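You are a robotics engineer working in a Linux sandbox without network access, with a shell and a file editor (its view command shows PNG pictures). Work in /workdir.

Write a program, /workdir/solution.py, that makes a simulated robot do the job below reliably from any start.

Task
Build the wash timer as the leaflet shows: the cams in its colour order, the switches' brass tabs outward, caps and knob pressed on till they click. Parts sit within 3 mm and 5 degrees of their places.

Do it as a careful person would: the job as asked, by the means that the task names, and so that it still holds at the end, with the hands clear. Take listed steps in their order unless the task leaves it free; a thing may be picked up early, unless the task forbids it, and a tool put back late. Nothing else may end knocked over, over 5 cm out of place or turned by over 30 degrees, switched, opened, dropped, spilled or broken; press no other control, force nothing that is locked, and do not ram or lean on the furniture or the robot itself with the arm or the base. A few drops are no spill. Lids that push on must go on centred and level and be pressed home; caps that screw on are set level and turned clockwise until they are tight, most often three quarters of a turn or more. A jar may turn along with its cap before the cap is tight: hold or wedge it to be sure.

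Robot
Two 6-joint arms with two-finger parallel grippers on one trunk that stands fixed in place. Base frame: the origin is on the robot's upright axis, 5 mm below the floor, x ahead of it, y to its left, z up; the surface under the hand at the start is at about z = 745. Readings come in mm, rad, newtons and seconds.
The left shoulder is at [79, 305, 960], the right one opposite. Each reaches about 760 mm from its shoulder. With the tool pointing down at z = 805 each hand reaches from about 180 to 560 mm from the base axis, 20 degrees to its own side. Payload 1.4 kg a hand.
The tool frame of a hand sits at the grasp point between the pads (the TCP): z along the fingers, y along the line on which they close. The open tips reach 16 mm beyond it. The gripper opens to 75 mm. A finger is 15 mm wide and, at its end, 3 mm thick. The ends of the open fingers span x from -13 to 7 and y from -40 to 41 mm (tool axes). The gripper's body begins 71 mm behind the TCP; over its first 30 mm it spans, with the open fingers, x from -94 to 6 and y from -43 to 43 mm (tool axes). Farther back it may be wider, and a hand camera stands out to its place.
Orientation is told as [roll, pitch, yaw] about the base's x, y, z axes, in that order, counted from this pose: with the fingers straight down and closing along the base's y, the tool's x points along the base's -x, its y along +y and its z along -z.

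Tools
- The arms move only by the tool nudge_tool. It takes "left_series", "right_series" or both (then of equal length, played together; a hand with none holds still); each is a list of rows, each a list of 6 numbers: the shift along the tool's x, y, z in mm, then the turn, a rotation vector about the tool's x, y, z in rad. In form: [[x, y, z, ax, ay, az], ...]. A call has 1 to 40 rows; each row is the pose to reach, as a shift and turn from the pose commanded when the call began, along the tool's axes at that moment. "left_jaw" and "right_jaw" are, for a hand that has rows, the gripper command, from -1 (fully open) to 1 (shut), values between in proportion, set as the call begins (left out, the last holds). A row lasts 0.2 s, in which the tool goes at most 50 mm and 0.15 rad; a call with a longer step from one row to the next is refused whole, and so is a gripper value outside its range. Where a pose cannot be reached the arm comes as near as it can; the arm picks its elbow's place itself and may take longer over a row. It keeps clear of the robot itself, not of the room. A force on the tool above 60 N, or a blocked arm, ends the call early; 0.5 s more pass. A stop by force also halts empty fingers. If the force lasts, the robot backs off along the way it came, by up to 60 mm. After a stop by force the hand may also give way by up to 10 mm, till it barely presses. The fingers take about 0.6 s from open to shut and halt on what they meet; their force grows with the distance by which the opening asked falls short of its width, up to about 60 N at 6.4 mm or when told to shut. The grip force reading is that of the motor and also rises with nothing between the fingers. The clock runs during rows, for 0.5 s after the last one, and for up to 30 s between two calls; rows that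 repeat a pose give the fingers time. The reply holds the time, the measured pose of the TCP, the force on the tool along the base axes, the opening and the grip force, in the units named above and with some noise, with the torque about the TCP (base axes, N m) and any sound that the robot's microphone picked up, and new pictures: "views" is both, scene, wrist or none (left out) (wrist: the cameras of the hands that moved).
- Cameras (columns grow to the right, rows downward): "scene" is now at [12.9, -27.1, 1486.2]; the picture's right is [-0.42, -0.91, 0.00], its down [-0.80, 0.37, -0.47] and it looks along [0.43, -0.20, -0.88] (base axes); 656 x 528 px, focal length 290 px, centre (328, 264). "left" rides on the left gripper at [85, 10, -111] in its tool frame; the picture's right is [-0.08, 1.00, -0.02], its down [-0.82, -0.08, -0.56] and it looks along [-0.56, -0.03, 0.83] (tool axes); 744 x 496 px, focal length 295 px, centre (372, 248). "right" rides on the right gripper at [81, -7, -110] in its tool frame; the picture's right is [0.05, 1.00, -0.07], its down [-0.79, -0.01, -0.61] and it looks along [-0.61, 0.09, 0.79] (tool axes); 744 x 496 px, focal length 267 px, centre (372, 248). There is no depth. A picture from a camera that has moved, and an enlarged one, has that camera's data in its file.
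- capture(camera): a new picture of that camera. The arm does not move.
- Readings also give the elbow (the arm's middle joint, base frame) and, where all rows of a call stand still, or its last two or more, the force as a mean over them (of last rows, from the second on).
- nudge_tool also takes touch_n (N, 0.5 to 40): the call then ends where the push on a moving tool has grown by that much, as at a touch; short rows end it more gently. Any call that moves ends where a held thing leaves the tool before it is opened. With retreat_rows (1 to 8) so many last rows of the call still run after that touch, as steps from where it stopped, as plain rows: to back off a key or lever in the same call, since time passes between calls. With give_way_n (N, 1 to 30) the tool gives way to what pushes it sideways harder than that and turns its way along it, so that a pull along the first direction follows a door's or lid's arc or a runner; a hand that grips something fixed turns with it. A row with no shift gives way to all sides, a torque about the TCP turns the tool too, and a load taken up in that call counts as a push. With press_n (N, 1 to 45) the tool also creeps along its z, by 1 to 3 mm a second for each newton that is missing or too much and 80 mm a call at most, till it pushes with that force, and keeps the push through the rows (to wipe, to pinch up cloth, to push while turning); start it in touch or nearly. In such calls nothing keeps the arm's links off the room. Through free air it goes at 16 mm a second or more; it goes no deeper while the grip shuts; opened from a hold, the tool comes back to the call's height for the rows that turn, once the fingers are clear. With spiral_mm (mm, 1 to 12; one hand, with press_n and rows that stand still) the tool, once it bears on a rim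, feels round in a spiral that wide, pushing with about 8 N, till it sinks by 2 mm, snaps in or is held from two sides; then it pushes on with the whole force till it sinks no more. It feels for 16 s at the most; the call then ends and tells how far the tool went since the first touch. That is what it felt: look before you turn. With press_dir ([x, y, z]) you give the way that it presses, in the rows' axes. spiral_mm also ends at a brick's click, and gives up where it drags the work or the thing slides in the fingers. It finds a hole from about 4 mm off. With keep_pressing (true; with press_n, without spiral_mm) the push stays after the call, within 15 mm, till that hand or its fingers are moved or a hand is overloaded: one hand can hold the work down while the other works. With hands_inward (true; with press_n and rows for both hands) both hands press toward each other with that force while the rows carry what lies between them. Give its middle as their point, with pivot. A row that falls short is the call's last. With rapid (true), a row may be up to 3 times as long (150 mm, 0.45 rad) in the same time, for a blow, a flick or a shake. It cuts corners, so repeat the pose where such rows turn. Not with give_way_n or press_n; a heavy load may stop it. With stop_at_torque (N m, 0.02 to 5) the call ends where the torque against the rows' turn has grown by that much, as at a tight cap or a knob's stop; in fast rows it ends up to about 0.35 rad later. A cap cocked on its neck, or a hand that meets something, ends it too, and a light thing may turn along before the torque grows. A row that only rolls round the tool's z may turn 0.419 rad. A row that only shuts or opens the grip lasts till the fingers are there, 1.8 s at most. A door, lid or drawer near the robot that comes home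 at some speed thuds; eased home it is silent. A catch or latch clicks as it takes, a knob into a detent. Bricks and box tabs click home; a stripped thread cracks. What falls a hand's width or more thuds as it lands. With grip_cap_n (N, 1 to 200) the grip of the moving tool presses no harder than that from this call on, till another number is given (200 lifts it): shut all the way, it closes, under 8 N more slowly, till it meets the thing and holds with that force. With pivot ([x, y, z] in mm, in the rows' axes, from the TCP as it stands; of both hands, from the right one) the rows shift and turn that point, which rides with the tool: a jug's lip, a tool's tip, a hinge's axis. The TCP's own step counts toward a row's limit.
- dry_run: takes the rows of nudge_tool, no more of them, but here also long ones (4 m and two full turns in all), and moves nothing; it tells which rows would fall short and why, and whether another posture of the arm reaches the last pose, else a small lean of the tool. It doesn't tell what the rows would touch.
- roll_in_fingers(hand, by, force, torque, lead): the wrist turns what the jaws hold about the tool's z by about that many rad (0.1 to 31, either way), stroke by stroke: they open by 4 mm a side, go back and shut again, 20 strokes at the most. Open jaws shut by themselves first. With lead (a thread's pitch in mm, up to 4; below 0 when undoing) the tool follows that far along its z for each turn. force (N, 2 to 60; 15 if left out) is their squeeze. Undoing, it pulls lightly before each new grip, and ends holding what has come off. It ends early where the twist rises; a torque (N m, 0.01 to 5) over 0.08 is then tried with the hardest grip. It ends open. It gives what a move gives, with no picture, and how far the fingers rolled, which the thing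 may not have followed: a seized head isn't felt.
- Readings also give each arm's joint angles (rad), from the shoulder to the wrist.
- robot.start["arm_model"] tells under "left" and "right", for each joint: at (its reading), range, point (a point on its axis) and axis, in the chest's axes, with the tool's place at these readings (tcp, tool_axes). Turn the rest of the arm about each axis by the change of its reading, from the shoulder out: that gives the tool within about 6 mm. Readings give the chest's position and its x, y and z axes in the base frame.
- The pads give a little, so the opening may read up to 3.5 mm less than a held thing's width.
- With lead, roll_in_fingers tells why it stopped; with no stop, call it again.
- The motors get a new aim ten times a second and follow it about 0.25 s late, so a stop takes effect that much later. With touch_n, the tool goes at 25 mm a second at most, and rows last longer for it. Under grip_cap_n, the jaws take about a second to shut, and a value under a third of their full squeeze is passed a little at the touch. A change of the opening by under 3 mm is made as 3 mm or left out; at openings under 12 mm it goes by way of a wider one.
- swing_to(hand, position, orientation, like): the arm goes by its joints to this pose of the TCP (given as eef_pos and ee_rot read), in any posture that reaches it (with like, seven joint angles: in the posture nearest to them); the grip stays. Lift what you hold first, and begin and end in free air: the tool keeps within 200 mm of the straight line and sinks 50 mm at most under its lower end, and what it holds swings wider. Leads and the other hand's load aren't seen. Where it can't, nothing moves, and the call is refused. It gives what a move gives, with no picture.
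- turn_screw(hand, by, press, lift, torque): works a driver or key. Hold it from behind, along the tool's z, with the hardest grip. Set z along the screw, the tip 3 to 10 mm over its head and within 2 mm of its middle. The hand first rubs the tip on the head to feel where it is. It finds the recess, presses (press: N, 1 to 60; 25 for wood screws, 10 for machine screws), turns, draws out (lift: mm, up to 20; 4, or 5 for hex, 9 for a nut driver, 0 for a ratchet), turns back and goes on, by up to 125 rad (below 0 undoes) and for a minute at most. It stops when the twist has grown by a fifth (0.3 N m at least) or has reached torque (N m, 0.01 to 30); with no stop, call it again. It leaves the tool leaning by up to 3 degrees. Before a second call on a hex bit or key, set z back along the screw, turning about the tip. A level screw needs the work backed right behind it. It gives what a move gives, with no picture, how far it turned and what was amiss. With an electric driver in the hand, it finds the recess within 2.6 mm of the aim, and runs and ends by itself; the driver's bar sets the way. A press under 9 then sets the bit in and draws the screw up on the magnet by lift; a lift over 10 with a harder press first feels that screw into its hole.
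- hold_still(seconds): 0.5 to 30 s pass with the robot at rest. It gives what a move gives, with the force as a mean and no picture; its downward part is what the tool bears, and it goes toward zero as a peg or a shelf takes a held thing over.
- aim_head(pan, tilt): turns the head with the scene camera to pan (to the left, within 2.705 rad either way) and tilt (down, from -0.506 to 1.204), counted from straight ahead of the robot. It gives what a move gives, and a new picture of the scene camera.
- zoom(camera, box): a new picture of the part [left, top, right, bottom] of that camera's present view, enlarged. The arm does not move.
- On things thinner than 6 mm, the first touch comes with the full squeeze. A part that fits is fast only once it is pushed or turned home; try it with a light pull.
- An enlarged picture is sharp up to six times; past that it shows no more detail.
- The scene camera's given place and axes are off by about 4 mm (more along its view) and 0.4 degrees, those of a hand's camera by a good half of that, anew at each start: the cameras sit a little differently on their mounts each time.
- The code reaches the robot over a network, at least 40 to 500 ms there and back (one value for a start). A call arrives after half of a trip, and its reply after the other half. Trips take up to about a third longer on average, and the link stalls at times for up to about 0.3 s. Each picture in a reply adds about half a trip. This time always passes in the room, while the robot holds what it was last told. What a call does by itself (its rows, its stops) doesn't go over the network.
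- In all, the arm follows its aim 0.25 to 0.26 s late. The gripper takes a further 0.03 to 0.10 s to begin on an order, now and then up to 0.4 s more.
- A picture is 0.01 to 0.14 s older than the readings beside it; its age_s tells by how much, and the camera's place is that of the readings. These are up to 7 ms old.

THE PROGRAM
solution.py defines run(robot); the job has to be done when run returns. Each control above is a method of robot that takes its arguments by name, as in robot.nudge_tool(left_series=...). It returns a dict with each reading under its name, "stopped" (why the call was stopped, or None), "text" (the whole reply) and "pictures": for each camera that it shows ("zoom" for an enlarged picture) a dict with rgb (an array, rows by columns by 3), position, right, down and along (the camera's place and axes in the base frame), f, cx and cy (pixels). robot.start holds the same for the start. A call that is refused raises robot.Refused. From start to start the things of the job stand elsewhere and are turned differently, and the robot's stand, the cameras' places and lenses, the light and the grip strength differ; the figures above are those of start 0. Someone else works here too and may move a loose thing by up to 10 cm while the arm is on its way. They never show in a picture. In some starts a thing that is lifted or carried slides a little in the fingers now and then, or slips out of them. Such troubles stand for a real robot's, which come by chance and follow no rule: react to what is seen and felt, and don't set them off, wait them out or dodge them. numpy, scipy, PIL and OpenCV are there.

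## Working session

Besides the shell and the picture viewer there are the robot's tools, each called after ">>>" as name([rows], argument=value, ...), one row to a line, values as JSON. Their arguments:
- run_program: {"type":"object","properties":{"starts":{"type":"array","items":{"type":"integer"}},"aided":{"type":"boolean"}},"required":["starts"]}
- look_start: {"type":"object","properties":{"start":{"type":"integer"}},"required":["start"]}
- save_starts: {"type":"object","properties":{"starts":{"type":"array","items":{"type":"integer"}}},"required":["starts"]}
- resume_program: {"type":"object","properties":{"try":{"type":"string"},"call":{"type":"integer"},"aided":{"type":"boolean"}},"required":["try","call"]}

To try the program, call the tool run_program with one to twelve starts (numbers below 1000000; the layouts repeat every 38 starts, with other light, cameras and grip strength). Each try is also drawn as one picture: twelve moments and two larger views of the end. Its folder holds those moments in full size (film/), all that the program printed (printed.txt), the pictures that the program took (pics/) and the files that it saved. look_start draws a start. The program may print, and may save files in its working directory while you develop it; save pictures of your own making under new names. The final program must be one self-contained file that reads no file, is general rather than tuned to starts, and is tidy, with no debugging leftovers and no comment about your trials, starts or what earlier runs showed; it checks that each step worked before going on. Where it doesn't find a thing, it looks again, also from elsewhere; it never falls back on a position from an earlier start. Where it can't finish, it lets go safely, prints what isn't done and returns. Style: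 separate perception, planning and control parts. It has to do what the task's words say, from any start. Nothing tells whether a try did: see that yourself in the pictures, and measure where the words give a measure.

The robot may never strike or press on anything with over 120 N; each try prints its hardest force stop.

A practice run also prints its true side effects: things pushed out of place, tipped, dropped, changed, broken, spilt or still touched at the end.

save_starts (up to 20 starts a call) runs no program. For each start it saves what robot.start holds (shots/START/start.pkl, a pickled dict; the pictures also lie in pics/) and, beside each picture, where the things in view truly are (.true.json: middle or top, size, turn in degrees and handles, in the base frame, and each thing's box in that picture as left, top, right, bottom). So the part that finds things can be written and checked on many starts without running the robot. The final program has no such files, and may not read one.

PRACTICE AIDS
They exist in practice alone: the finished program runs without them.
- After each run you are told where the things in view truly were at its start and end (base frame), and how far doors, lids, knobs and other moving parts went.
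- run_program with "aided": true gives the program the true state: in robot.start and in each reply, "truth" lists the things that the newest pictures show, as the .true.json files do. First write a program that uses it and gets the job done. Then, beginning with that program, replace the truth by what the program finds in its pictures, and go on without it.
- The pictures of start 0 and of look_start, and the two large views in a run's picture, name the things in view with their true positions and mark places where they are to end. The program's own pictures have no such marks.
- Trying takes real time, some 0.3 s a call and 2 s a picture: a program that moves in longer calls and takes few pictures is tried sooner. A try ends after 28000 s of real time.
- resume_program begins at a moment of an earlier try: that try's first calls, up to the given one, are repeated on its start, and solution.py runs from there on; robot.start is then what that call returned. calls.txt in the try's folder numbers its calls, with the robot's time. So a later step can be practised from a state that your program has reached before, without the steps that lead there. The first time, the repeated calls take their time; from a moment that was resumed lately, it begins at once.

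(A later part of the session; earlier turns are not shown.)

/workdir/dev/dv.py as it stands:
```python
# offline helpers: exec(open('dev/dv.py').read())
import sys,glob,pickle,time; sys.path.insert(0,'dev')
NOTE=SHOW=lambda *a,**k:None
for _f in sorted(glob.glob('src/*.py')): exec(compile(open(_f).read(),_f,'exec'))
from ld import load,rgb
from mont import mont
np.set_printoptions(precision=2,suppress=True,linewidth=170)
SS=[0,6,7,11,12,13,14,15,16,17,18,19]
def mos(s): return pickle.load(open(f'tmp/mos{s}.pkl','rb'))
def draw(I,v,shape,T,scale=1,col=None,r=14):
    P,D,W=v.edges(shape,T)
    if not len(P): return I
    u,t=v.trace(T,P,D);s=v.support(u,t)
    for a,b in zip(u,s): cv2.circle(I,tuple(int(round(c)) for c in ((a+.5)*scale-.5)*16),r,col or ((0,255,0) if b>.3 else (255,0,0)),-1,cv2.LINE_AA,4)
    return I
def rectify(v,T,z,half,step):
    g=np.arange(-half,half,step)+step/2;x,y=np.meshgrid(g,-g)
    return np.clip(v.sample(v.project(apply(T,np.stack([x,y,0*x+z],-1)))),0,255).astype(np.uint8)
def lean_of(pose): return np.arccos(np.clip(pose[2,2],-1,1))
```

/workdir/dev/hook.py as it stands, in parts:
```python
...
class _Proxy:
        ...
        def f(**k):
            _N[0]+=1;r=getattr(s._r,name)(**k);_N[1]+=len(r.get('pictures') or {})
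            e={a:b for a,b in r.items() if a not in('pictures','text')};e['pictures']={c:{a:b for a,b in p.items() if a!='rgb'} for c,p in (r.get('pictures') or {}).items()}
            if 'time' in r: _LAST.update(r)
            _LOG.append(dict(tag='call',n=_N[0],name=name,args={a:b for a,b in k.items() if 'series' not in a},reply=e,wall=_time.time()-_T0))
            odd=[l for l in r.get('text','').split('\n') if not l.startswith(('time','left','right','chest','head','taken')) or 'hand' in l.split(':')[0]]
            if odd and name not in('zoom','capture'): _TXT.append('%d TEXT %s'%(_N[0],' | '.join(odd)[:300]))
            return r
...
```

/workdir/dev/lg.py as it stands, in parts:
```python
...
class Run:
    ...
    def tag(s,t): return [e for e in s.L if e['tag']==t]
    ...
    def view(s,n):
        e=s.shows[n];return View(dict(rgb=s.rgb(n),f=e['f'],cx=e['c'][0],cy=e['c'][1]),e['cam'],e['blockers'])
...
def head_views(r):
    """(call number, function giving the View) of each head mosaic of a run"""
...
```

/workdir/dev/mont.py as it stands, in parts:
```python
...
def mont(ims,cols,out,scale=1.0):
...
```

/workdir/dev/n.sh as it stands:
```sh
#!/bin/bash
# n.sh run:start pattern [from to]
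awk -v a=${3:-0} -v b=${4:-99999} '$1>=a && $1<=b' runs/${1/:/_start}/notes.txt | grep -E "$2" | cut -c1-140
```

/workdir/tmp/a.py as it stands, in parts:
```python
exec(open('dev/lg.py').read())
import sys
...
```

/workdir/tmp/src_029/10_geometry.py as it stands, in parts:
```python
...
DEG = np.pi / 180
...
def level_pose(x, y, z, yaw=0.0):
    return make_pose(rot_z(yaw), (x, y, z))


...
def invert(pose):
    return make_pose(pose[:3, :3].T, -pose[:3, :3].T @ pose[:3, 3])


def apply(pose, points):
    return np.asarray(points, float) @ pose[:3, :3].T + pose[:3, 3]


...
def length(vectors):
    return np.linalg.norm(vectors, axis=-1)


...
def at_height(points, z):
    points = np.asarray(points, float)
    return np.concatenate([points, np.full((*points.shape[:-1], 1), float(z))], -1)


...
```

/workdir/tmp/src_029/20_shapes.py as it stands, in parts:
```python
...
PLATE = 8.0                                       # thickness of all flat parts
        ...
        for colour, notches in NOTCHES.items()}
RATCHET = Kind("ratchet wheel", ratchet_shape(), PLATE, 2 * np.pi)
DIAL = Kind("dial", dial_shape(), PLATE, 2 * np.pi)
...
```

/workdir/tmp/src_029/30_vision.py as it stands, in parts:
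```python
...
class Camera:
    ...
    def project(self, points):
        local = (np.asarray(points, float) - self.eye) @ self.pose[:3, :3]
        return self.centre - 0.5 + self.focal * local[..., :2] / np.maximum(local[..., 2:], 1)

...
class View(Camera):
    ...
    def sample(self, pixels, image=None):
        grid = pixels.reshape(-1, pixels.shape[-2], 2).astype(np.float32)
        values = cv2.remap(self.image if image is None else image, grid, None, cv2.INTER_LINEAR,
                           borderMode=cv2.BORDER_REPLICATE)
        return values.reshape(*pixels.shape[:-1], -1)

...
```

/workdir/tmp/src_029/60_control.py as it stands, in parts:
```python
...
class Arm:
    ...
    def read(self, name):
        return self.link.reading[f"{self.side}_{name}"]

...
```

```bash
cd /workdir && cat > tmp/b.py <<'EOF'
exec(open('dev/lg.py').read())
def fc(view,pose,s=10):
    grid = np.stack(np.meshgrid(np.linspace(-3.8, 3.8, 20), np.arange(-4.1, -2.55, 0.1)), -1)
    rows = view.sample(view.project(apply(pose, at_height(grid, PLATE))))
    face = view.sample(view.project(apply(pose, at_height(grid[:1]-[0,1.5], PLATE))))
    hole=np.tanh((length(rows-face)/s)**2)
    w=np.abs(grid[0,:,0]);w/=w.sum()
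    return ((hole[5:]-hole[:-5])@w).max()
V=[]
for d in sorted(glob.glob('runs/02[4-9]_*/log.pkl')):
    r=Run(d[5:-8].replace('_start',':'))
    for n,e in r.shows.items():
        if e.get('kind')=='ratchet wheel' and e['what'] in('held','seated','lying') and e['score']>.7:
            v=r.view(n);t0=int('029_start90' in d and n>=69)
            P=[e['pose']@level_pose(0,0,0,(t+t0)*12*DEG) for t in (0,-2,-1,1,2)]
            V.append((e['what'],d[5:17],n,[[f(v,p) for p in P] for f in (flat_contrast,lambda v,p:fc(v,p,8),lambda v,p:fc(v,p,16),lambda v,p:fc(v,p,30))]))
for what in('lying','held','seated'):
  for k in range(4):
    m=sorted((round(float(x[3][k][0]/max(1e-3,max(x[3][k][1:]))),2),x[1][:3]+x[1][9:],x[2]) for x in V if x[0]==what);print(what,k,len(m),m[:5],m[len(m)//2][0])
EOF
python3 tmp/b.py
```

```text
lying 0 231 [(0.99, '02447/', 44), (1.03, '02447/', 43), (1.05, '02897/', 82), (1.06, '02879/', 51), (1.06, '02879/', 52)] 1.59
lying 1 231 [(0.12, '029114', 52), (0.14, '029103', 70), (0.18, '02520/', 44), (0.36, '02523/', 58), (0.42, '02879/', 51)] 2.23
lying 2 231 [(0.52, '02879/', 51), (1.12, '02788/', 40), (1.14, '02887/', 52), (1.17, '02897/', 81), (1.21, '02661/', 73)] 2.43
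lying 3 231 [(0.85, '02879/', 51), (1.12, '02779/', 75), (1.23, '02788/', 39), (1.3, '02887/', 52), (1.33, '02661/', 73)] 2.49
held 0 280 [(0.53, '02446/', 69), (0.7, '02883/', 86), (0.96, '02449/', 48), (0.98, '0241/l', 48), (1.01, '02521/', 41)] 1.53
held 1 280 [(0.16, '02523/', 59), (0.27, '02793/', 55), (0.45, '02520/', 45), (0.45, '02887/', 53), (0.48, '02553/', 59)] 2.23
held 2 280 [(0.45, '02446/', 69), (0.45, '02793/', 55), (0.57, '02887/', 53), (0.7, '02520/', 45), (0.79, '02543/', 75)] 2.36
held 3 280 [(0.4, '02446/', 69), (0.8, '02543/', 75), (0.85, '02784/', 71), (0.85, '02887/', 53), (0.91, '02522/', 55)] 2.38
seated 0 65 [(0.46, '02999/', 80), (0.51, '02661/', 91), (0.54, '02889/', 82), (0.55, '02447/', 55), (0.6, '02523/', 69)] 1.6
seated 1 65 [(0.0, '02661/', 91), (0.01, '02523/', 69), (0.01, '02980/', 97), (0.03, '02880/', 95), (0.04, '029103', 79)] 1.15
seated 2 65 [(0.0, '02661/', 91), (0.01, '029103', 79), (0.24, '02880/', 95), (0.39, '02523/', 69), (0.43, '02980/', 97)] 2.03
seated 3 65 [(0.03, '02661/', 91), (0.05, '029103', 79), (0.28, '02527/', 48), (0.34, '02880/', 95), (0.67, '02788/', 50)] 2.16
```

```bash
cd /workdir && dev/n.sh 029:114 'move|survey' 0 1160 | cut -c1-85 | awk '/survey/{t=$6" "$7" "$8; if(t!=p)print $1,t; p=t} /move/{print $1,$3,$4,$5,$6,$7}' | tail -32; cat > tmp/a.py <<'EOF'
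exec(open('dev/lg.py').read())
r=Run('029:114');H=head_views(r);W=r.tag('world');ims=[]
for n,f in (H[0],H[-1]):
  v=f();u=v.project(np.array([[350,-510,750.]]))[0].astype(int)
  I=np.clip(v.image,0,255).astype(np.uint8)
  ims.append(cv2.resize(I[u[1]-200:u[1]+160,u[0]-200:u[0]+200],None,fx=2,fy=2))
for w in W[:1]+W[-4:]: print(w['n'],[apply(invert(w['trays'][0]),p[:3,3]).round(1) for n,p in w['loose'] if n=='cap'])
mont(ims,2,'tmp/m.png',1)
EOF
python3 tmp/a.py
```

```text
81 kind=ratchet wheel side=left cost=3.90 tilt=42.00
116 kind=ratchet wheel side=right cost=0.27 tilt=10.00
158 kind=switch side=right cost=0.02 tilt=10.00 stop=False
201 kind=red cam side=left cost=3.00 tilt=32.00
234 kind=red cam side=right cost=0.15 tilt=10.00
282 kind=switch side=right cost=0.02 tilt=10.00 stop=False
325 trays=[459.8 -524.1 -13.5
325 kind=white cam side=left cost=2.06 tilt=10.00
357 kind=white cam side=right cost=0.02 tilt=10.00
401 kind=switch side=right cost=0.11 tilt=10.00 stop=False
444 kind=blue cam side=left cost=2.06 tilt=10.00
475 kind=blue cam side=right cost=0.02 tilt=10.00
519 kind=switch side=right cost=2.06 tilt=10.00 stop=True
551 trays=[460.8 -524.4 -13.5
551 kind=switch side=right cost=0.02 tilt=10.00 stop=False
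598 kind=yellow cam side=right cost=0.22 tilt=10.00
639 kind=switch side=right cost=2.06 tilt=10.00 stop=True
671 trays=[465.6 -522.8 -14.5
671 kind=switch side=right cost=0.02 tilt=10.00 stop=False
718 kind=green cam side=left cost=0.60 drag=[0.00
746 kind=green cam side=left cost=3.57 tilt=-22.00
779 kind=green cam side=right cost=0.02 tilt=10.00
829 kind=switch side=right cost=2.06 tilt=10.00 stop=True
860 kind=switch side=right cost=0.02 tilt=10.00 stop=False
908 kind=orange cam side=right cost=0.02 tilt=10.00
948 kind=pillar side=right cost=0.10 tilt=10.00 stop=False
999 kind=pillar side=right cost=0.02 tilt=10.00 stop=False
1040 kind=bridge side=right cost=0.00 drag=[88.0 0.00
1066 trays=[452.2 -517.8 -11.5
1066 kind=bridge side=right cost=0.24 tilt=0.00 stop=False
1109 trays=[453.0 -519.0 -11.5
1109 kind=cap side=right cost=0.02 tilt=10.00 stop=False
78 [array([-206.5,   -4.5,    0. ]), array([-149.8,  -17.9,    0. ])]
999 [array([-155.1,  -23.8,    0. ]), array([-212.1,  -11.3,    0. ])]
1040 [array([-155.1,  -23.8,    0. ]), array([-212.1,  -11.3,    0. ])]
1066 [array([-198.2,   -2.3,    0. ]), array([-143.8,  -17.9,    0. ])]
1109 [array([-199.2,   -1.3,    0. ]), array([-145.2,  -17.3,    0. ])]
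```

View /workdir/tmp/m.png

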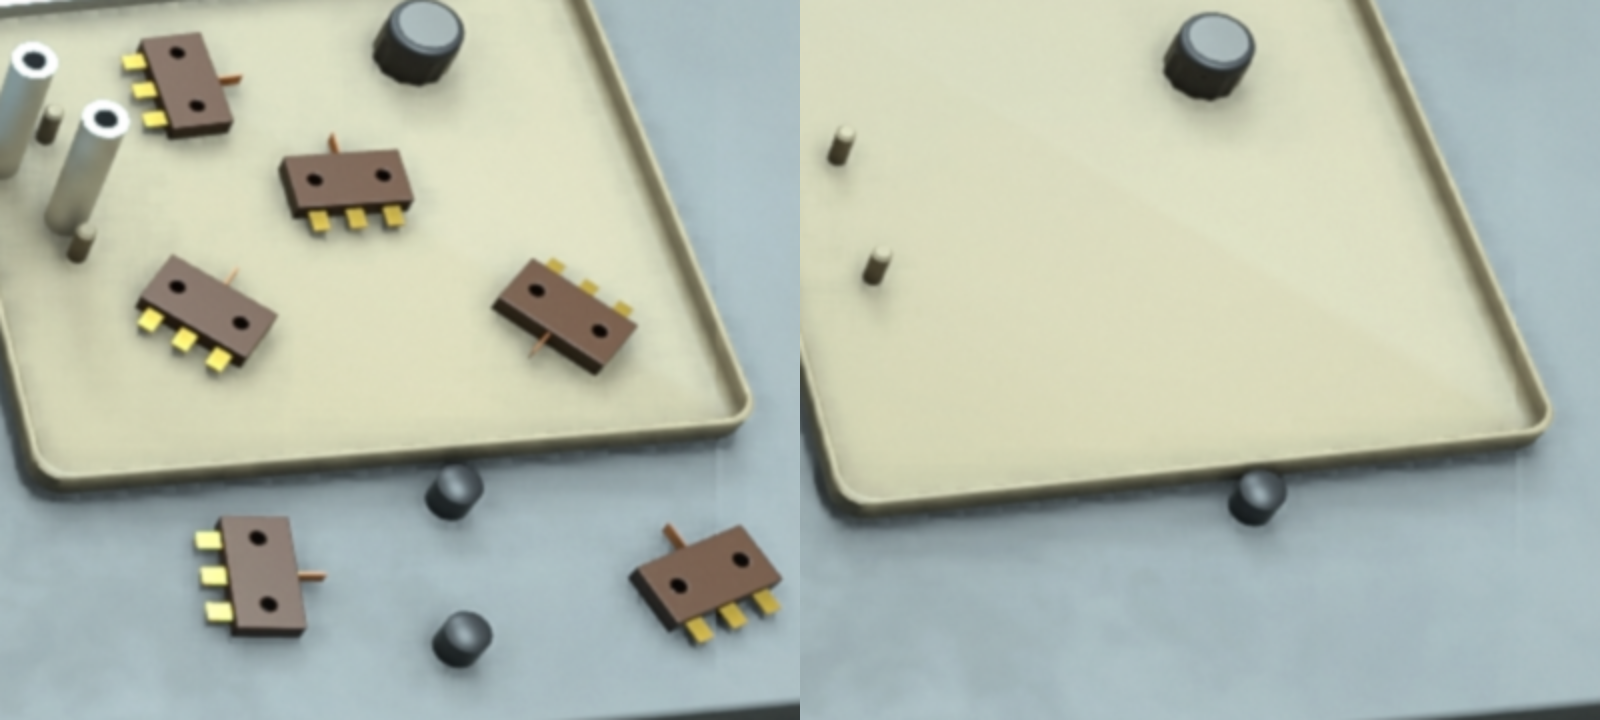

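```bash
cd /workdir && wc -l src/*.py && ls tmp | head -50 && ls
```

```text
   224 src/10_geometry.py
   217 src/20_shapes.py
   238 src/30_vision.py
   252 src/40_finding.py
    59 src/45_arm_model.py
   146 src/47_looking.py
   755 src/50_planning.py
   216 src/60_control.py
   345 src/70_skills.py
   209 src/80_job.py
  2661 total
a.py
a.txt
b.py
b.txt
c.py
c2.py
c3.pkl
c3.py
e.py
e1.py
e2.py
e3.py
e4.py
found.pkl
m.png
m1.png
m2.png
m3.png
mos0.pkl
mos11.pkl
mos12.pkl
mos13.pkl
mos14.pkl
mos15.pkl
mos16.pkl
mos17.pkl
mos18.pkl
mos19.pkl
mos6.pkl
mos7.pkl
o1.txt
old_arm_model.py
ov0.png
ov1.png
ov2.png
ov3.png
poses.pkl
sight.pkl
src_014
src_018
src_024
src_025
src_026
src_027
src_028
src_029
sweep.pkl
t4_200.txt
t4a.txt
t4b.txt
dev
pics
runs
shots
solution.py
src
start0
tmp
```

```bash
cd /workdir && cat src/50_planning.py
```

```text
# ==================================================================================================
# PLANNING
# ==================================================================================================

FULL_OPENING = 75.0
TIP = np.array([-3.5, 0.0, 16.0])                 # middle of the fingers' ends, in the tool frame
FINGER = np.array([[16, -10.5, 3, 3], [0, -24, 5, 5], [-15, -38, 6, 8], [-58, -80, 7, 24]], float)
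"""Sections of a finger: z, least x, greatest x, thickness."""
TRAVEL_HEIGHT = 175.0                             # clears the gearbox
BASE_PLATE = (np.eye(4), rectangle(-120, -442, 170, 442), 905.0)      # of the robot, with a margin
MAST = (np.eye(4), rectangle(-200, -110, 70, 110), 1600.0)            # which bears the robot's head
TILTS = np.array([-30, -22, -12, 0, 10, 18, 26, 32, 37, 42]) * DEG
AZIMUTHS = np.arange(24) * 15 * DEG
RIM_HANDLES = [level_pose(-132, 0, 0, np.pi / 2), level_pose(-80, -128, 0), level_pose(-80, 128, 0)]


@dataclass(eq=False)
class Seat:
    """Where a part belongs on the gearbox, and the height at which it meets its shaft or posts."""

    kind: Kind
    x: float
    z: float
    entry: float
    clicks: bool = False

    @property
    def pose(self):
        return level_pose(self.x, 0, self.z)


def assembly_steps(colours):
    """The leaflet's steps in their order."""
    seats = [Seat(RATCHET, 0, DECK, SHAFT_TOP)]
    for layer, colour in enumerate(colours):
        z = PLINTH + layer * PLATE
        seats += [Seat(SWITCH, PIN_X, z, PIN_TOP), Seat(CAMS[colour], 0, z, SHAFT_TOP)]
    top = DECK + PILLAR + PLATE
    seats += [Seat(SPACER, x, DECK, POST_TOP) for x in (POST_X, -POST_X)]
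    seats += [Seat(BRIDGE, 0, DECK + PILLAR, SHAFT_TOP)]
    seats += [Seat(CAP, x, top, POST_TOP, clicks=True) for x in (POST_X, -POST_X)]
    return seats + [Seat(DIAL, 0, top, SHAFT_TOP), Seat(KNOB, 0, top + PLATE, SHAFT_TOP, True)]


class Obstacles:
    """Things in the way, each as a convex outline and the height of its top."""

    def __init__(self, blocks):
        """A block is a pose, an outline in its frame and the top in its frame."""
        self.normals, self.offsets, self.tops = [], [], []
        for pose, outline, top in blocks:
            corners = apply(pose, at_height(outline, top))
            normals = polar(1, yaw_of(pose) + np.arange(12) * np.pi / 6)
            self.normals.append(normals)
            self.offsets.append((corners[:, :2] @ normals.T).max(0))
            self.tops.append(corners[:, 2].max())
        self.normals, self.offsets = np.array(self.normals), np.array(self.offsets)
        self.tops = np.array(self.tops)

    def distances(self, points, which=slice(None)):
        """Per obstacle and point, the distance as seen from above."""
        return (self.normals[which] @ points[:, :2].T - self.offsets[which, :, None]).max(1)

    def gaps(self, points, radii=0.0):
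        """Per obstacle, how far it is from the nearest of some spheres; 20 stands for far."""
        near = (self.tops > points[:, 2].min() - 20) & (self.distances(points[:1])[:, 0] < 230)
        apart = np.maximum(self.distances(points, near), points[:, 2] - self.tops[near, None])
        gaps = np.full(len(near), 20.0)
        gaps[near] = (apart - radii).min(1, initial=20.0)
        return gaps


class Setbacks:
    """The grasps and drags that have failed, so that the next try may differ from them."""

    def __init__(self):
        self.grasp_costs = np.zeros((len(SIDES), len(TILTS), len(AZIMUTHS)))
        self.drags = []

    def note(self, action):
        if isinstance(action, Move):
            self.grasp_costs += action.grasp.likeness()
        elif isinstance(action, Drag):
            self.drags.append(action)

    def drag_cost(self, rotation):
        return sum(np.exp(-(length(to_rotvec(rotation @ drag.rotation.T)) / 0.5) ** 2)
                   for drag in self.drags)


@dataclass
class World:
    """What is known of the table and the things on it."""

    gearbox: np.ndarray
    leaflet: np.ndarray
    trays: list = field(default_factory=list)
    loose: list = field(default_factory=list)
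    fitted: list = field(default_factory=list)
    reserved: list = field(default_factory=list)  # outlines within which nothing is set down
    known_table: np.ndarray = field(default_factory=lambda: np.zeros((0, 2)))  # an outline
    setbacks: Setbacks = field(default_factory=Setbacks)

    @property
    def table(self):
        return self.gearbox[2, 3]

    def tray_outlines(self):
        return [footprint(TRAY, tray) for tray in self.trays]

    def part_outlines(self):
        return [footprint(part.kind, part.pose) for part in self.loose if part.sure]

    def parts_in(self, tray):
        return [part for part in self.loose if distance_to(footprint(TRAY, tray), part.place) < 0]

    def floor(self, point):
        in_tray = any(distance_to(outline, point) < 0 for outline in self.tray_outlines())
        return self.table + TRAY_FLOOR * in_tray

    def start_anew(self, gearbox):
        self.gearbox = level_pose(*gearbox[:2, 3], self.table, yaw_of(gearbox))
        self.loose, self.reserved = [], []

    def take_in(self, view, wanted):
        """Notes where the trays and the missing parts are in a view from the head."""
        trays = [tray for tray in find_trays(view, self.table, yaw_of(self.leaflet) + np.pi / 2)
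                 if distance_to(footprint(TRAY, tray), self.gearbox[:3, 3]) > 0]
        if len(trays) >= len(self.trays) + bool(self.loose):
            self.trays = sorted(trays, key=lambda tray: tray[1, 3])
        self.add_parts(view, wanted, WORK_AREA, view.colour(ring(self.gearbox, 125, 0)))

    def recall(self, parts, wanted):
        """Takes it that missing parts which were seen before lie hidden where they were."""
        for part in ranked(parts):
            if self.missing(wanted)[part.kind]:
                self.loose = best_parts(self.loose + [part], wanted)

    def missing(self, wanted):
        return wanted - Counter(part.kind for part in self.loose if part.sure)

    def add_parts(self, view, wanted, area, white):
        """Notes those of the missing parts that a view shows."""
        behind_leaflet = apply(levelled(self.leaflet), at_height(rectangle(-260, 0, 260, 600), 0))
        taken = [footprint(GEARBOX, self.gearbox), behind_leaflet[:, :2], *self.part_outlines()]
        found = find_parts(view, self.missing(wanted), area, self.table, white, taken)
        found = [part for part in found if not self.is_mistaken(view, part)]
        for part in found:
            part.pose = level_pose(*part.place[:2], self.floor(part.place), yaw_of(part.pose))
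        self.loose = best_parts(self.loose + found, wanted)
        self.known_table = outline_of(np.vstack([self.known_table, footprint(GEARBOX, self.gearbox),
                                                 *self.tray_outlines(), *self.part_outlines()]))

    def is_mistaken(self, view, part):
        """Whether a seeming part is a fitted one in the same line of sight, or just a peg."""
        doubles = [apply(self.gearbox, seat.pose[:3, 3]) for seat in self.fitted
                   if seat.kind is part.kind]
        doubles += [apply(tray, [*peg.mean(0), TRAY_FLOOR]) for tray, peg, _ in self.pegs()
                    if part.kind is CAP]
        sight = unit(part.place - view.eye)
        return any(length(np.cross(double - view.eye, sight)) < 6 for double in doubles)

    def pegs(self):
        return [(tray, peg, TRAY_RIM + 1) for tray in self.trays[:1] for peg in TRAY_PEGS]

    def obstacles(self, without=(), seat=None):
        """All but the given parts and the shaft, pins or post of a seat; loose parts first."""
        things = [(part.kind, part.pose) for part in self.loose if part not in without]
        things += [(each.kind, self.gearbox @ each.pose) for each in self.fitted]
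        blocks = [(pose, footprint(kind, np.eye(4)), kind.height) for kind, pose in things]
        blocks += [(self.gearbox, prism.outline, prism.z1 + 1) for prism in GEARBOX.shape
                   if prism.planes is not None and not (
                       seat and prism.z1 > 60 and abs(prism.outline[:, 0].mean() - seat.x) < 1)]
        sides = np.stack([RIM.outline, np.roll(RIM.outline, 1, 0)], 1)
        blocks += [(tray, np.vstack([1.015 * side, 0.985 * side]), TRAY_RIM)
                   for tray in self.trays for side in sides] + self.pegs()
        blocks += [(levelled(self.leaflet), rectangle(-220, back - 10, 220, 200),
                    (back + 25) * np.tan(LEAFLET_LEAN)) for back in range(0, 150, 25)]
        return Obstacles([*blocks, BASE_PLATE, MAST])


def hand_solids(opening):
    """Corners of the convex pieces of the hand, in the tool frame."""
    pieces = [[[x, y, z] for x in (-95, 8) for y in (-80, 80) for z in (-58, -200)]]
    for sign in (-1, 1):
        for sections in zip(FINGER + [1.5, 0, 0, 0], FINGER[1:]):
            pieces.append([[x, sign * (opening / 2 + y), z] for z, x0, x1, thick in sections
                           for x in (x0 - 1.5, x1 + 1.5) for y in (-1, 1.5 * thick + 1)])
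    return np.array(pieces)


def hand_spheres():
    """Small spheres that cover the shut hand: centres, radii, and the way each moves on opening."""
    spheres = []
    for z in (16, 13, 10, 6, 2, -3, -9, -16, -24, -34, -46):
        x0, x1, thick = (np.interp(-z, -FINGER[:, 0], FINGER[:, k]) for k in (1, 2, 3))
        x0 -= np.interp(-z, [-16, 3], [2, 15])    # the backs of the fingers need more room
        spheres += [[x, sign * y, z, (16 - z) / 15, sign] for x in np.linspace(x0, x1, 7)
                    for y in (0, thick) for sign in (-1, 1)]
    spheres += [[x, y, -80, 9, 0] for x in np.linspace(-88, 0, 6) for y in np.linspace(-60, 60, 7)]
    spheres += [[x, 0, -118, 12, 0] for x in (0, 20, 40, 60)]
    spheres += [[x, y, z, 6, 0] for x, z in ((80, -112), (98, -100), (111, -115), (98, -132))
                for y in (-20, 0, 20)]
    spheres += [[-44, 0, z, 42, 0] for z in (-135, -170, -210)]
    spheres = np.array(spheres, float)
    return spheres[:, :3], spheres[:, 3], np.outer(spheres[:, 4], [0, 0.5, 0])


HAND_CENTRES, HAND_RADII, HAND_OPENS = hand_spheres()


def hand_gaps(obstacles, tool, opening):
    return obstacles.gaps(apply(tool, HAND_CENTRES + HAND_OPENS * opening), HAND_RADII)


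def hand_clearance(obstacles, tool, opening):
    return hand_gaps(obstacles, tool, opening).min()


def tool_pose(spot, azimuth, tilt):
    """The fingers' ends at a spot, pointing down and by tilt towards the azimuth."""
    rotation = rot_z(azimuth) @ rot_y(np.pi - tilt)
    bite = TIP + [min(5.5, 9 * tilt), 0, 0]       # tilted fingers bite with their low corner
    lowest = min((rotation @ [x, 0, TIP[2]])[2] for x in FINGER[0, 1:3])
    return make_pose(rotation, np.asarray(spot, float) - [*(rotation @ bite)[:2], lowest])


def grip_of(kind, azimuth):
    """The height at which the fingers' ends take a thing from this azimuth, and its width."""
    if kind in (SWITCH, BRIDGE, TRAY) and abs(wrap(azimuth, np.pi)) > DEG:
        return None
    return {SWITCH: (0, 44), BRIDGE: (0, 34), RATCHET: (0, 50), DIAL: (0, 56), SPACER: (34, 16),
            CAP: (2.5, 16), KNOB: (4, 30), GEARBOX: (0, 10), TRAY: (6, 4)}.get(kind, (0, 46))


@dataclass
class Grasp:
    side: str
    kind: Kind
    tilt: float
    azimuth: float                                # in the part's frame

    @property
    def pose(self):
        """The tool in the part's frame."""
        return tool_pose(UP * self.height, self.azimuth, self.tilt)

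    @property
    def height(self):
        return grip_of(self.kind, self.azimuth)[0]

    @property
    def width(self):
        return grip_of(self.kind, self.azimuth)[1]

    @property
    def opening(self):
        return self.width + 8

    def likeness(self):
        """By side, tilt and azimuth: how like this one each grasp is, from 0 to 1."""
        apart = np.hypot(2 * (TILTS[:, None] - self.tilt), wrap(AZIMUTHS - self.azimuth))
        return np.array([(side == self.side) * np.exp(-(apart / 0.5) ** 2) for side in SIDES])


def posture_cost(model, tool):
    """Infinite where an arm cannot take a pose, and high where it barely can."""
    margin = model.margin(tool)
    return np.inf if margin < 4 * DEG else max(0.0, 1 - margin / (20 * DEG)) ** 2


def cramp(obstacles, tool, grasp):
    """High where the fingers have little room; infinite if they would pinch something else too."""
    room = hand_clearance(obstacles, tool, grasp.opening)
    if room < -1 or room < 5 and hand_clearance(obstacles, tool, grasp.width) < 0.5:
        return np.inf
    return 2 * max(0.0, 1 - room / 4) ** 2 + 3 * max(0.0, 1 - room)


def grasp_costs(models, kind, pose, obstacles, rise=0.0):
    """Cost of each grasp (by side, tilt and azimuth) of a part at a pose and up to rise above."""
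    costs = np.full((len(SIDES), len(TILTS), len(AZIMUTHS)), np.inf)
    for (row, column), _ in np.ndenumerate(costs[0]):
        if grip_of(kind, AZIMUTHS[column]):
            grasp = Grasp("", kind, TILTS[row], AZIMUTHS[column])
            tool = pose @ grasp.pose
            reach = [max(posture_cost(models[side], raised(tool, z)) for z in {0, rise})
                     for side in SIDES]
            if min(reach) < np.inf:
                costs[:, row, column] = (np.array(reach) + 2 * (grasp.tilt - 0.1) ** 2
                                         + cramp(obstacles, raised(tool, 3), grasp))
    return costs


def fitting_costs(models, world, seat, without=()):
    """Cost of each grasp for putting a part on its seat, which a steep tilt makes harder."""
    steep = np.maximum(0, np.abs(TILTS[:, None] / DEG - 5) - 5) ** 2 / 70
    return steep + grasp_costs(models, seat.kind, world.gearbox @ seat.pose,
                               world.obstacles(without, seat), seat.entry - seat.z + 10)


def grasp_at(kind, costs):
    side, row, column = np.unravel_index(costs.argmin(), costs.shape)
    return Grasp(SIDES[side], kind, TILTS[row], AZIMUTHS[column])


def by_turn(costs):
    """Costs of grasps for each of the turns of the part that the azimuths give."""
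    return np.stack([np.roll(costs, -turn, -1) for turn in range(len(AZIMUTHS))])


@cache
def rim_of(kind):
    """Points round the foot of a part."""
    return at_height(along_outline(footprint(kind, np.eye(4)), 6)[0], 1)


def remoteness(points, side):
    """How far points on the table are from the distance at which an arm works best."""
    return np.abs(length(points - SHOULDERS[side][:2]) - 360)


def free_spots(world, part, obstacles, count=4):
    """Places to set a part down for either arm or for both, with the turns in which it fits."""
    grid = np.stack(np.meshgrid(*(np.arange(*limits, 15) for limits in WORK_AREA.T)), -1)
    grid = grid[distance_to(world.known_table, grid) < -25]
    distances = [*obstacles.distances(grid), *(distance_to(area, grid) for area in world.reserved)]
    room = np.min(distances, 0) - grip_of(part.kind, 0)[1] / 2
< truncated lines 331-457 >
...ts near rim, the best way to press on it."""
    for side, model in models.items():
        outward = unit((part.place - SHOULDERS[side]) * [1, 1, 0])
        near_rim = -(grip_of(part.kind, 0)[1] / 2 - 11) * (outward @ part.pose[:3, :3])[:2]
        handles = {BRIDGE: [(-POST_X, 0), (0, 0), (POST_X, 0)], SWITCH: [(0, -PIN_Y), (0, PIN_Y)]}
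        for handle in handles.get(part.kind, [(0, 0), near_rim]):
            drags = []
            for swing, tilt, roll in product((-20, 0, 20), (-38, -25, -12, 10, *range(30, 51, 4)),
                                             range(-80, 81, 20)):
                rotation = (rot_z(np.arctan2(outward[1], outward[0]) + swing * DEG)
                            @ rot_y(np.pi - tilt * DEG) @ rot_z(roll * DEG))
                cost = ((handle is near_rim) + (abs(swing) + abs(roll)) / 80
                        + min(1, abs(tilt - 30) / 20) + setbacks.drag_cost(rotation))
                drag = Drag(cost, part, side, rotation, np.r_[handle, PLATE])
                tool = drag.tool(part.pose)
                drag.cost += 2 * posture_cost(model, raised(tool, 15))
                if drag.cost < np.inf and hand_clearance(obstacles, tool, 0) > 3:
                    drags.append(drag)
            yield from sorted(drags, key=lambda drag: drag.cost)[:1]


def possible_drags(models, world, part):
    """Drags that keep clear of all fixed things, each with the poses that the part goes through."""
    fixed, pegs = world.obstacles(world.loose), Obstacles([*world.pegs(), BASE_PLATE])
    rim = rim_of(part.kind)
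    core = rim * (1 - 5 / length(rim))[:, None]     # the ends may brush along a tray's rim

    def gaps(pose):
        return np.r_[fixed.gaps(apply(pose, core)) - 3, pegs.gaps(apply(pose, rim)) * 3 - 24]

    allowed = np.minimum(gaps(part.pose), 0) - 2
    headings = at_height(polar(1, AZIMUTHS), 0)
    for hold in drag_holds(models, part, fixed, world.setbacks) if part.kind.flat else []:
        outward = (part.place - SHOULDERS[hold.side]) * [1, 1, 0]
        for heading in headings[(headings @ unit(outward) < 0.3) | (length(outward) < 420)]:
            poses = hold.trail(part.pose, 220 * heading)[::2]
            for count, pose in enumerate(poses):
                tool = hold.tool(pose)
                if ((gaps(pose) < allowed).any() or hand_clearance(fixed, tool, 0) < 3
                        or distance_to(world.known_table, tool[:3, 3]) > 0
                        or posture_cost(models[hold.side], tool) == np.inf):
                    break
                if count > 2 and count % 2:
                    yield replace(hold, way=10 * count * heading), poses[:count + 1]


@dataclass
class Preparation:
    """Drags that make a part easy to take, with all poses of part and hand on the way."""

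    part: Part
    poses: list
    drags: list = field(default_factory=list)
    hands: list = field(default_factory=list)     # pairs of a tool's pose and an opening
    blockers: list = field(default_factory=list)  # loose parts that have to make room
    cost: float = np.inf

    def then(self, drag, poses):
        return Preparation(self.part, self.poses + poses,
                           [*self.drags, replace(drag, part=self.part)],
                           self.hands + [(drag.tool(pose), 0) for pose in poses])

    def swept(self):
        return np.vstack([apply(pose, rim_of(self.part.kind)) for pose in self.poses])

    def area(self):
        return outline_of(np.vstack([self.swept(), ring(self.hands[-1][0], 45, 0)]))

    def rate(self, models, world, fixed, everything):
        """Adds the grasp that is to follow, and works out the cost of it all."""
        costs = grasp_costs(models, self.part.kind, self.poses[-1], fixed)
        if costs.min() == np.inf:
            return
        grasp = grasp_at(self.part.kind, costs)
        self.hands = [*self.hands, (raised(self.poses[-1] @ grasp.pose, 3), grasp.opening)]
        others = [other for other in world.loose if other is not self.part]
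        gaps = [everything.gaps(apply(pose, rim_of(self.part.kind))) for pose in self.poses]
        touched = np.min(gaps, 0) < np.minimum(gaps[0] - 2, 7)
        touched |= np.min([hand_gaps(everything, *hand) for hand in self.hands], 0) < 3
        self.blockers = [other for other, hit in zip(others, touched) if hit]
        if self.drags or self.blockers:
            self.cost = (sum(1 + drag.cost + length(drag.way) / 150 for drag in self.drags)
                         + 3 * costs.min() + 2.5 * len(self.blockers))


def best_preparation(models, world, part):
    """The cheapest way to make a part easy to take, with as few drags as will do."""
    fixed, everything = world.obstacles(world.loose), world.obstacles([part])
    best = Preparation(part, [part.pose])
    frontier = [replace(best)]
    best.rate(models, world, fixed, everything)
    for _ in range(3):
        options = [each.then(*drag) for each in frontier
                   for drag in possible_drags(models, world, Part(part.kind, each.poses[-1]))]
        options.sort(key=lambda each: -remoteness(each.poses[-1][:2, 3], each.drags[-1].side))
        nearest_by_turn = {round(yaw_of(each.poses[-1]) / 0.3): each for each in options}
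        frontier = [replace(each) for each in nearest_by_turn.values()]
        for option in options:
            option.rate(models, world, fixed, everything)
        best = min([best, *options], key=lambda each: each.cost)
        if best.cost < np.inf:
            break
    return best


@dataclass
class Relocation:
    """Hold the gearbox by its shaft or a tray by its rim, and take it to another place."""

    cost: float
    grasp: Grasp
    handle: np.ndarray                            # where it is held, as a pose in its frame
    start: np.ndarray
    goal: np.ndarray

    @property
    def side(self):
        return self.grasp.side

    def tool(self, pose):
        return pose @ self.handle @ self.grasp.pose


def gearbox_goals(world):
    """Poses to which the gearbox has a clear way, each with a cost for how far off it is."""
    others = replace(world, gearbox=raised(world.gearbox, -500)).obstacles()

    def gaps(pose):
        return others.gaps(apply(pose, rim_of(GEARBOX)))

    allowed = np.minimum(gaps(world.gearbox) - 1, 15)
    shifts = [(0, 0), *(polar(distance, heading * DEG) for distance in (30, 60, 90, 125, 160)
                        for heading in range(120, 241, 20))]
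    for shift, turn in product(shifts, (0, -0.4, 0.4, -0.8, 0.8)):
        goal = shifted(world.gearbox @ level_pose(0, 0, 0, turn), [*shift, 0])
        on_table = distance_to(world.known_table, apply(goal, rim_of(GEARBOX))).max() < 10
        way = between(world.gearbox, goal, 8)
        if on_table and all((gaps(pose) >= allowed).all() for pose in way):
            yield length(shift) / 150 + abs(turn) + (20 - gaps(goal).min()) / 10, goal


def gearbox_relocation(models, world, seats):
    """Where to take the gearbox so that the seats are easy to fill; None if that gains little."""
    firsts = {(seat.x, seat.kind is BRIDGE): k for k, seat in reversed(list(enumerate(seats)))}
    stack = max([76, *(seat.z + seat.kind.height for seat in world.fitted if seat.x == 0)])
    handle = level_pose(0, 0, stack + 3)
    on_corner = np.abs(np.abs(wrap(AZIMUTHS, np.pi)) - 30 * DEG) < 25 * DEG       # of the flat

    def effort(pose, cost=0.0, limit=np.inf):
        for k in firsts.values():
            if cost < limit:
                then = replace(world, gearbox=pose, fitted=world.fitted + seats[:k], loose=[])
                cost += min(fitting_costs(models, then, seats[k]).min(), 20)
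        return cost

    def holding(pose):
        obstacles = replace(world, gearbox=pose).obstacles(seat=Seat(KNOB, 0, 0, 0))
        return grasp_costs(models, GEARBOX, pose @ handle, obstacles) + 2 * on_corner

    best, limit, here = None, effort(world.gearbox) - 4, holding(world.gearbox)
    for cost, goal in sorted(gearbox_goals(world), key=lambda option: option[0]):
        cost = effort(goal, cost, limit)
        if cost < limit:
            costs = here + holding(goal)
            cost += costs.min() / 2
            if cost < limit:
                best = Relocation(cost, grasp_at(GEARBOX, costs), handle, world.gearbox, goal)
                limit = cost
    return best


def tray_slide(models, world, tray, goal):
    """The best way to slide a tray to a goal."""
    bare, plans = replace(world, trays=[]), []
    for handle in RIM_HANDLES:
        costs = (grasp_costs(models, TRAY, tray @ handle, bare.obstacles())
                 + grasp_costs(models, TRAY, goal @ handle, bare.obstacles(world.parts_in(tray))))
        plans.append(Relocation(costs.min(), grasp_at(TRAY, costs), handle, tray, goal))
    return cheapest(plans)


def slides_nearer(models, world, part):
    """Ways to bring the tray in which a part lies nearer to the arm on its side."""
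    inward = min(((SHOULDERS[side] - part.place) * [1, 1, 0] for side in SIDES), key=length)
    for tray, veer in product(world.trays, (0, -0.6, 0.6)):
        if part in world.parts_in(tray) and length(inward) > 450:
            goal = shifted(tray, rot_z(veer) @ unit(inward) * 60)
            rim = apply(goal, rim_of(TRAY))
            others = replace(world, trays=[other for other in world.trays if other is not tray])
            if (others.obstacles(world.parts_in(tray)).distances(rim).min() > 8
                    and distance_to(world.known_table, rim).max() < 40):
                plan = tray_slide(models, world, tray, goal)
                yield replace(plan, cost=plan.cost + abs(veer))


def slides_home(models, world, homes):
    """Ways to put back those trays that have strayed from where they were."""
    for tray, home in product(world.trays, homes):
        off = difference(tray, home)
        if length(off[:2]) < 250 and (length(off[:2]) > 33 or abs(off[5]) > 18 * DEG):
            yield tray_slide(models, world, tray, home)


def cheapest(options):
    return min(options, key=lambda option: option.cost)


def next_action(models, world, seats, may_relocate):
    """What comes next on the way to filling the first of these seats."""
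    seat = seats[0]
    parts = [part for part in world.loose if part.kind is seat.kind]
    routes = [Routes(models, world, part, seat)
              for part in [part for part in parts if part.sure] or parts]
    if not routes:
        raise Trouble(f"the {seat.kind.name} is not in sight")
    fitting, taking = np.min([(each.fitting.min(), each.taking.min()) for each in routes], 0)
    if may_relocate and (fitting > 5 or not world.fitted):
        if relocation := gearbox_relocation(models, world, seats):
            return relocation
    if taking > 2.2:
        plan = cheapest(best_preparation(models, world, each.part) for each in routes)
        worthwhile = plan.cost < 3 * taking - 1
        if worthwhile and not plan.blockers:
            return plan.drags[0]
        for blocker in plan.blockers if worthwhile else []:
            cleared = replace(world, reserved=[*world.reserved, plan.area()])
            its_seat = next(each for each in seats if each.kind is blocker.kind)
            move = Routes(models, cleared, blocker, its_seat).first_move(aside=True)
            if move.cost < np.inf:
                return move
    action = cheapest(each.first_move() for each in routes)
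    if action.cost == np.inf and may_relocate:
        action = cheapest([action, *slides_nearer(models, world, action.part)])
    if action.cost == np.inf:
        raise Trouble(f"the {seat.kind.name} is out of reach")
    return action


def widest_opening(obstacles, tool, width):
    """How far to open the fingers round a part without meeting its neighbours."""
    return max((min(width + more, FULL_OPENING) for more in (16, 12, 8)),
               key=lambda opening: min(3, hand_clearance(obstacles, raised(tool, 3), opening)))


def pressing_pose(model, top, offset):
    """The most upright pose in which the shut fingers bear on a point, or this far beside it."""
    options = []
    for tilt, azimuth in product((2, 7, 12, 18, 25, 32, -6, -14), AZIMUTHS):
        rotation = rot_z(azimuth) @ rot_y(np.pi - tilt * DEG)
        bearing = TIP + [np.clip(1.3 * (tilt - 2), -6.5, 6.5) + offset, 0, 0]
        tool = make_pose(rotation, top - rotation @ bearing)
        cost = abs(tilt - 2) / 8 + abs(model.joints(tool)[5]) / 4
        options.append((cost + posture_cost(model, raised(tool, 20)), tool))
    cost, tool = min(options, key=lambda option: option[0])
    if cost == np.inf:
        raise Trouble("the fingers cannot get on top of the part")
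    return tool


def lookouts(model, world):
    """Spots on the table, first along the base plate, each with a pose from which to see it."""
    sign, obstacles, height = -model.ideal.sign, world.obstacles(), TRAVEL_HEIGHT + 10
    for x, y, azimuth in ((140, 530, 150), (260, 350, 90), (260, 130, -90), (370, 560, 40),
                          (470, 330, 0), (470, 100, -25), (620, 480, 20), (640, 200, -10)):
        spot, azimuth = np.array([x, sign * y]), sign * azimuth * DEG
        for tilt in (0, 0.3, 0.55, 0.75):
            place = spot - polar(height * np.tan(tilt), azimuth)
            tool = tool_pose([*place, world.table + height], azimuth, tilt)
            if posture_cost(model, tool) < np.inf and hand_clearance(obstacles, tool, 0) > 12:
                yield spot, tool
                break


def postures_facing(model, world, heights, downs):
    """Joint angles at which a hand at one of these heights has the gearbox in its camera's view."""
    middle, obstacles = apply(world.gearbox, [0, 0, 60]), world.obstacles()
    for azimuth, tilt, height, across, down in product(
            AZIMUTHS, (-0.2, 0.15, 0.5), heights, (-0.45, 0, 0.45), downs):
        tool = tool_pose([0, 0, world.table + height], azimuth, tilt)
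        camera = tool @ model.mount
        ray = camera[:3, :3] @ [across, down, 1]
        tool = shifted(tool, middle - camera[:3, 3] - ray * (middle[2] - camera[2, 3]) / ray[2])
        if (model.margin(tool) > 8 * DEG and model.joints(tool)[2] > 48 * DEG
                and hand_clearance(obstacles, tool, FULL_OPENING) > 19):
            yield model.joints(tool)


def viewing_postures(model, world, count):
    """Postures from which a hand sees the gearbox, from near if it can, and all unlike."""
    postures = list(postures_facing(model, world, (175, 215), (-0.5, -0.2)))
    if len(postures) < 2 * count:
        postures += postures_facing(model, world, (195, 250), (-0.62, -0.35))
    if len(postures) < count:
        return postures
    spread = np.array(postures) * [2, 1, 1, 1, 1.5, 0.6]
    chosen = [length(spread - spread.mean(0)).argmin()]
    while len(chosen) < count:
        chosen.append(length(spread[:, None] - spread[chosen]).min(1).argmax())
    return [postures[k] for k in chosen[:1] + sorted(chosen[1:], key=lambda k: spread[k, 5])]
```

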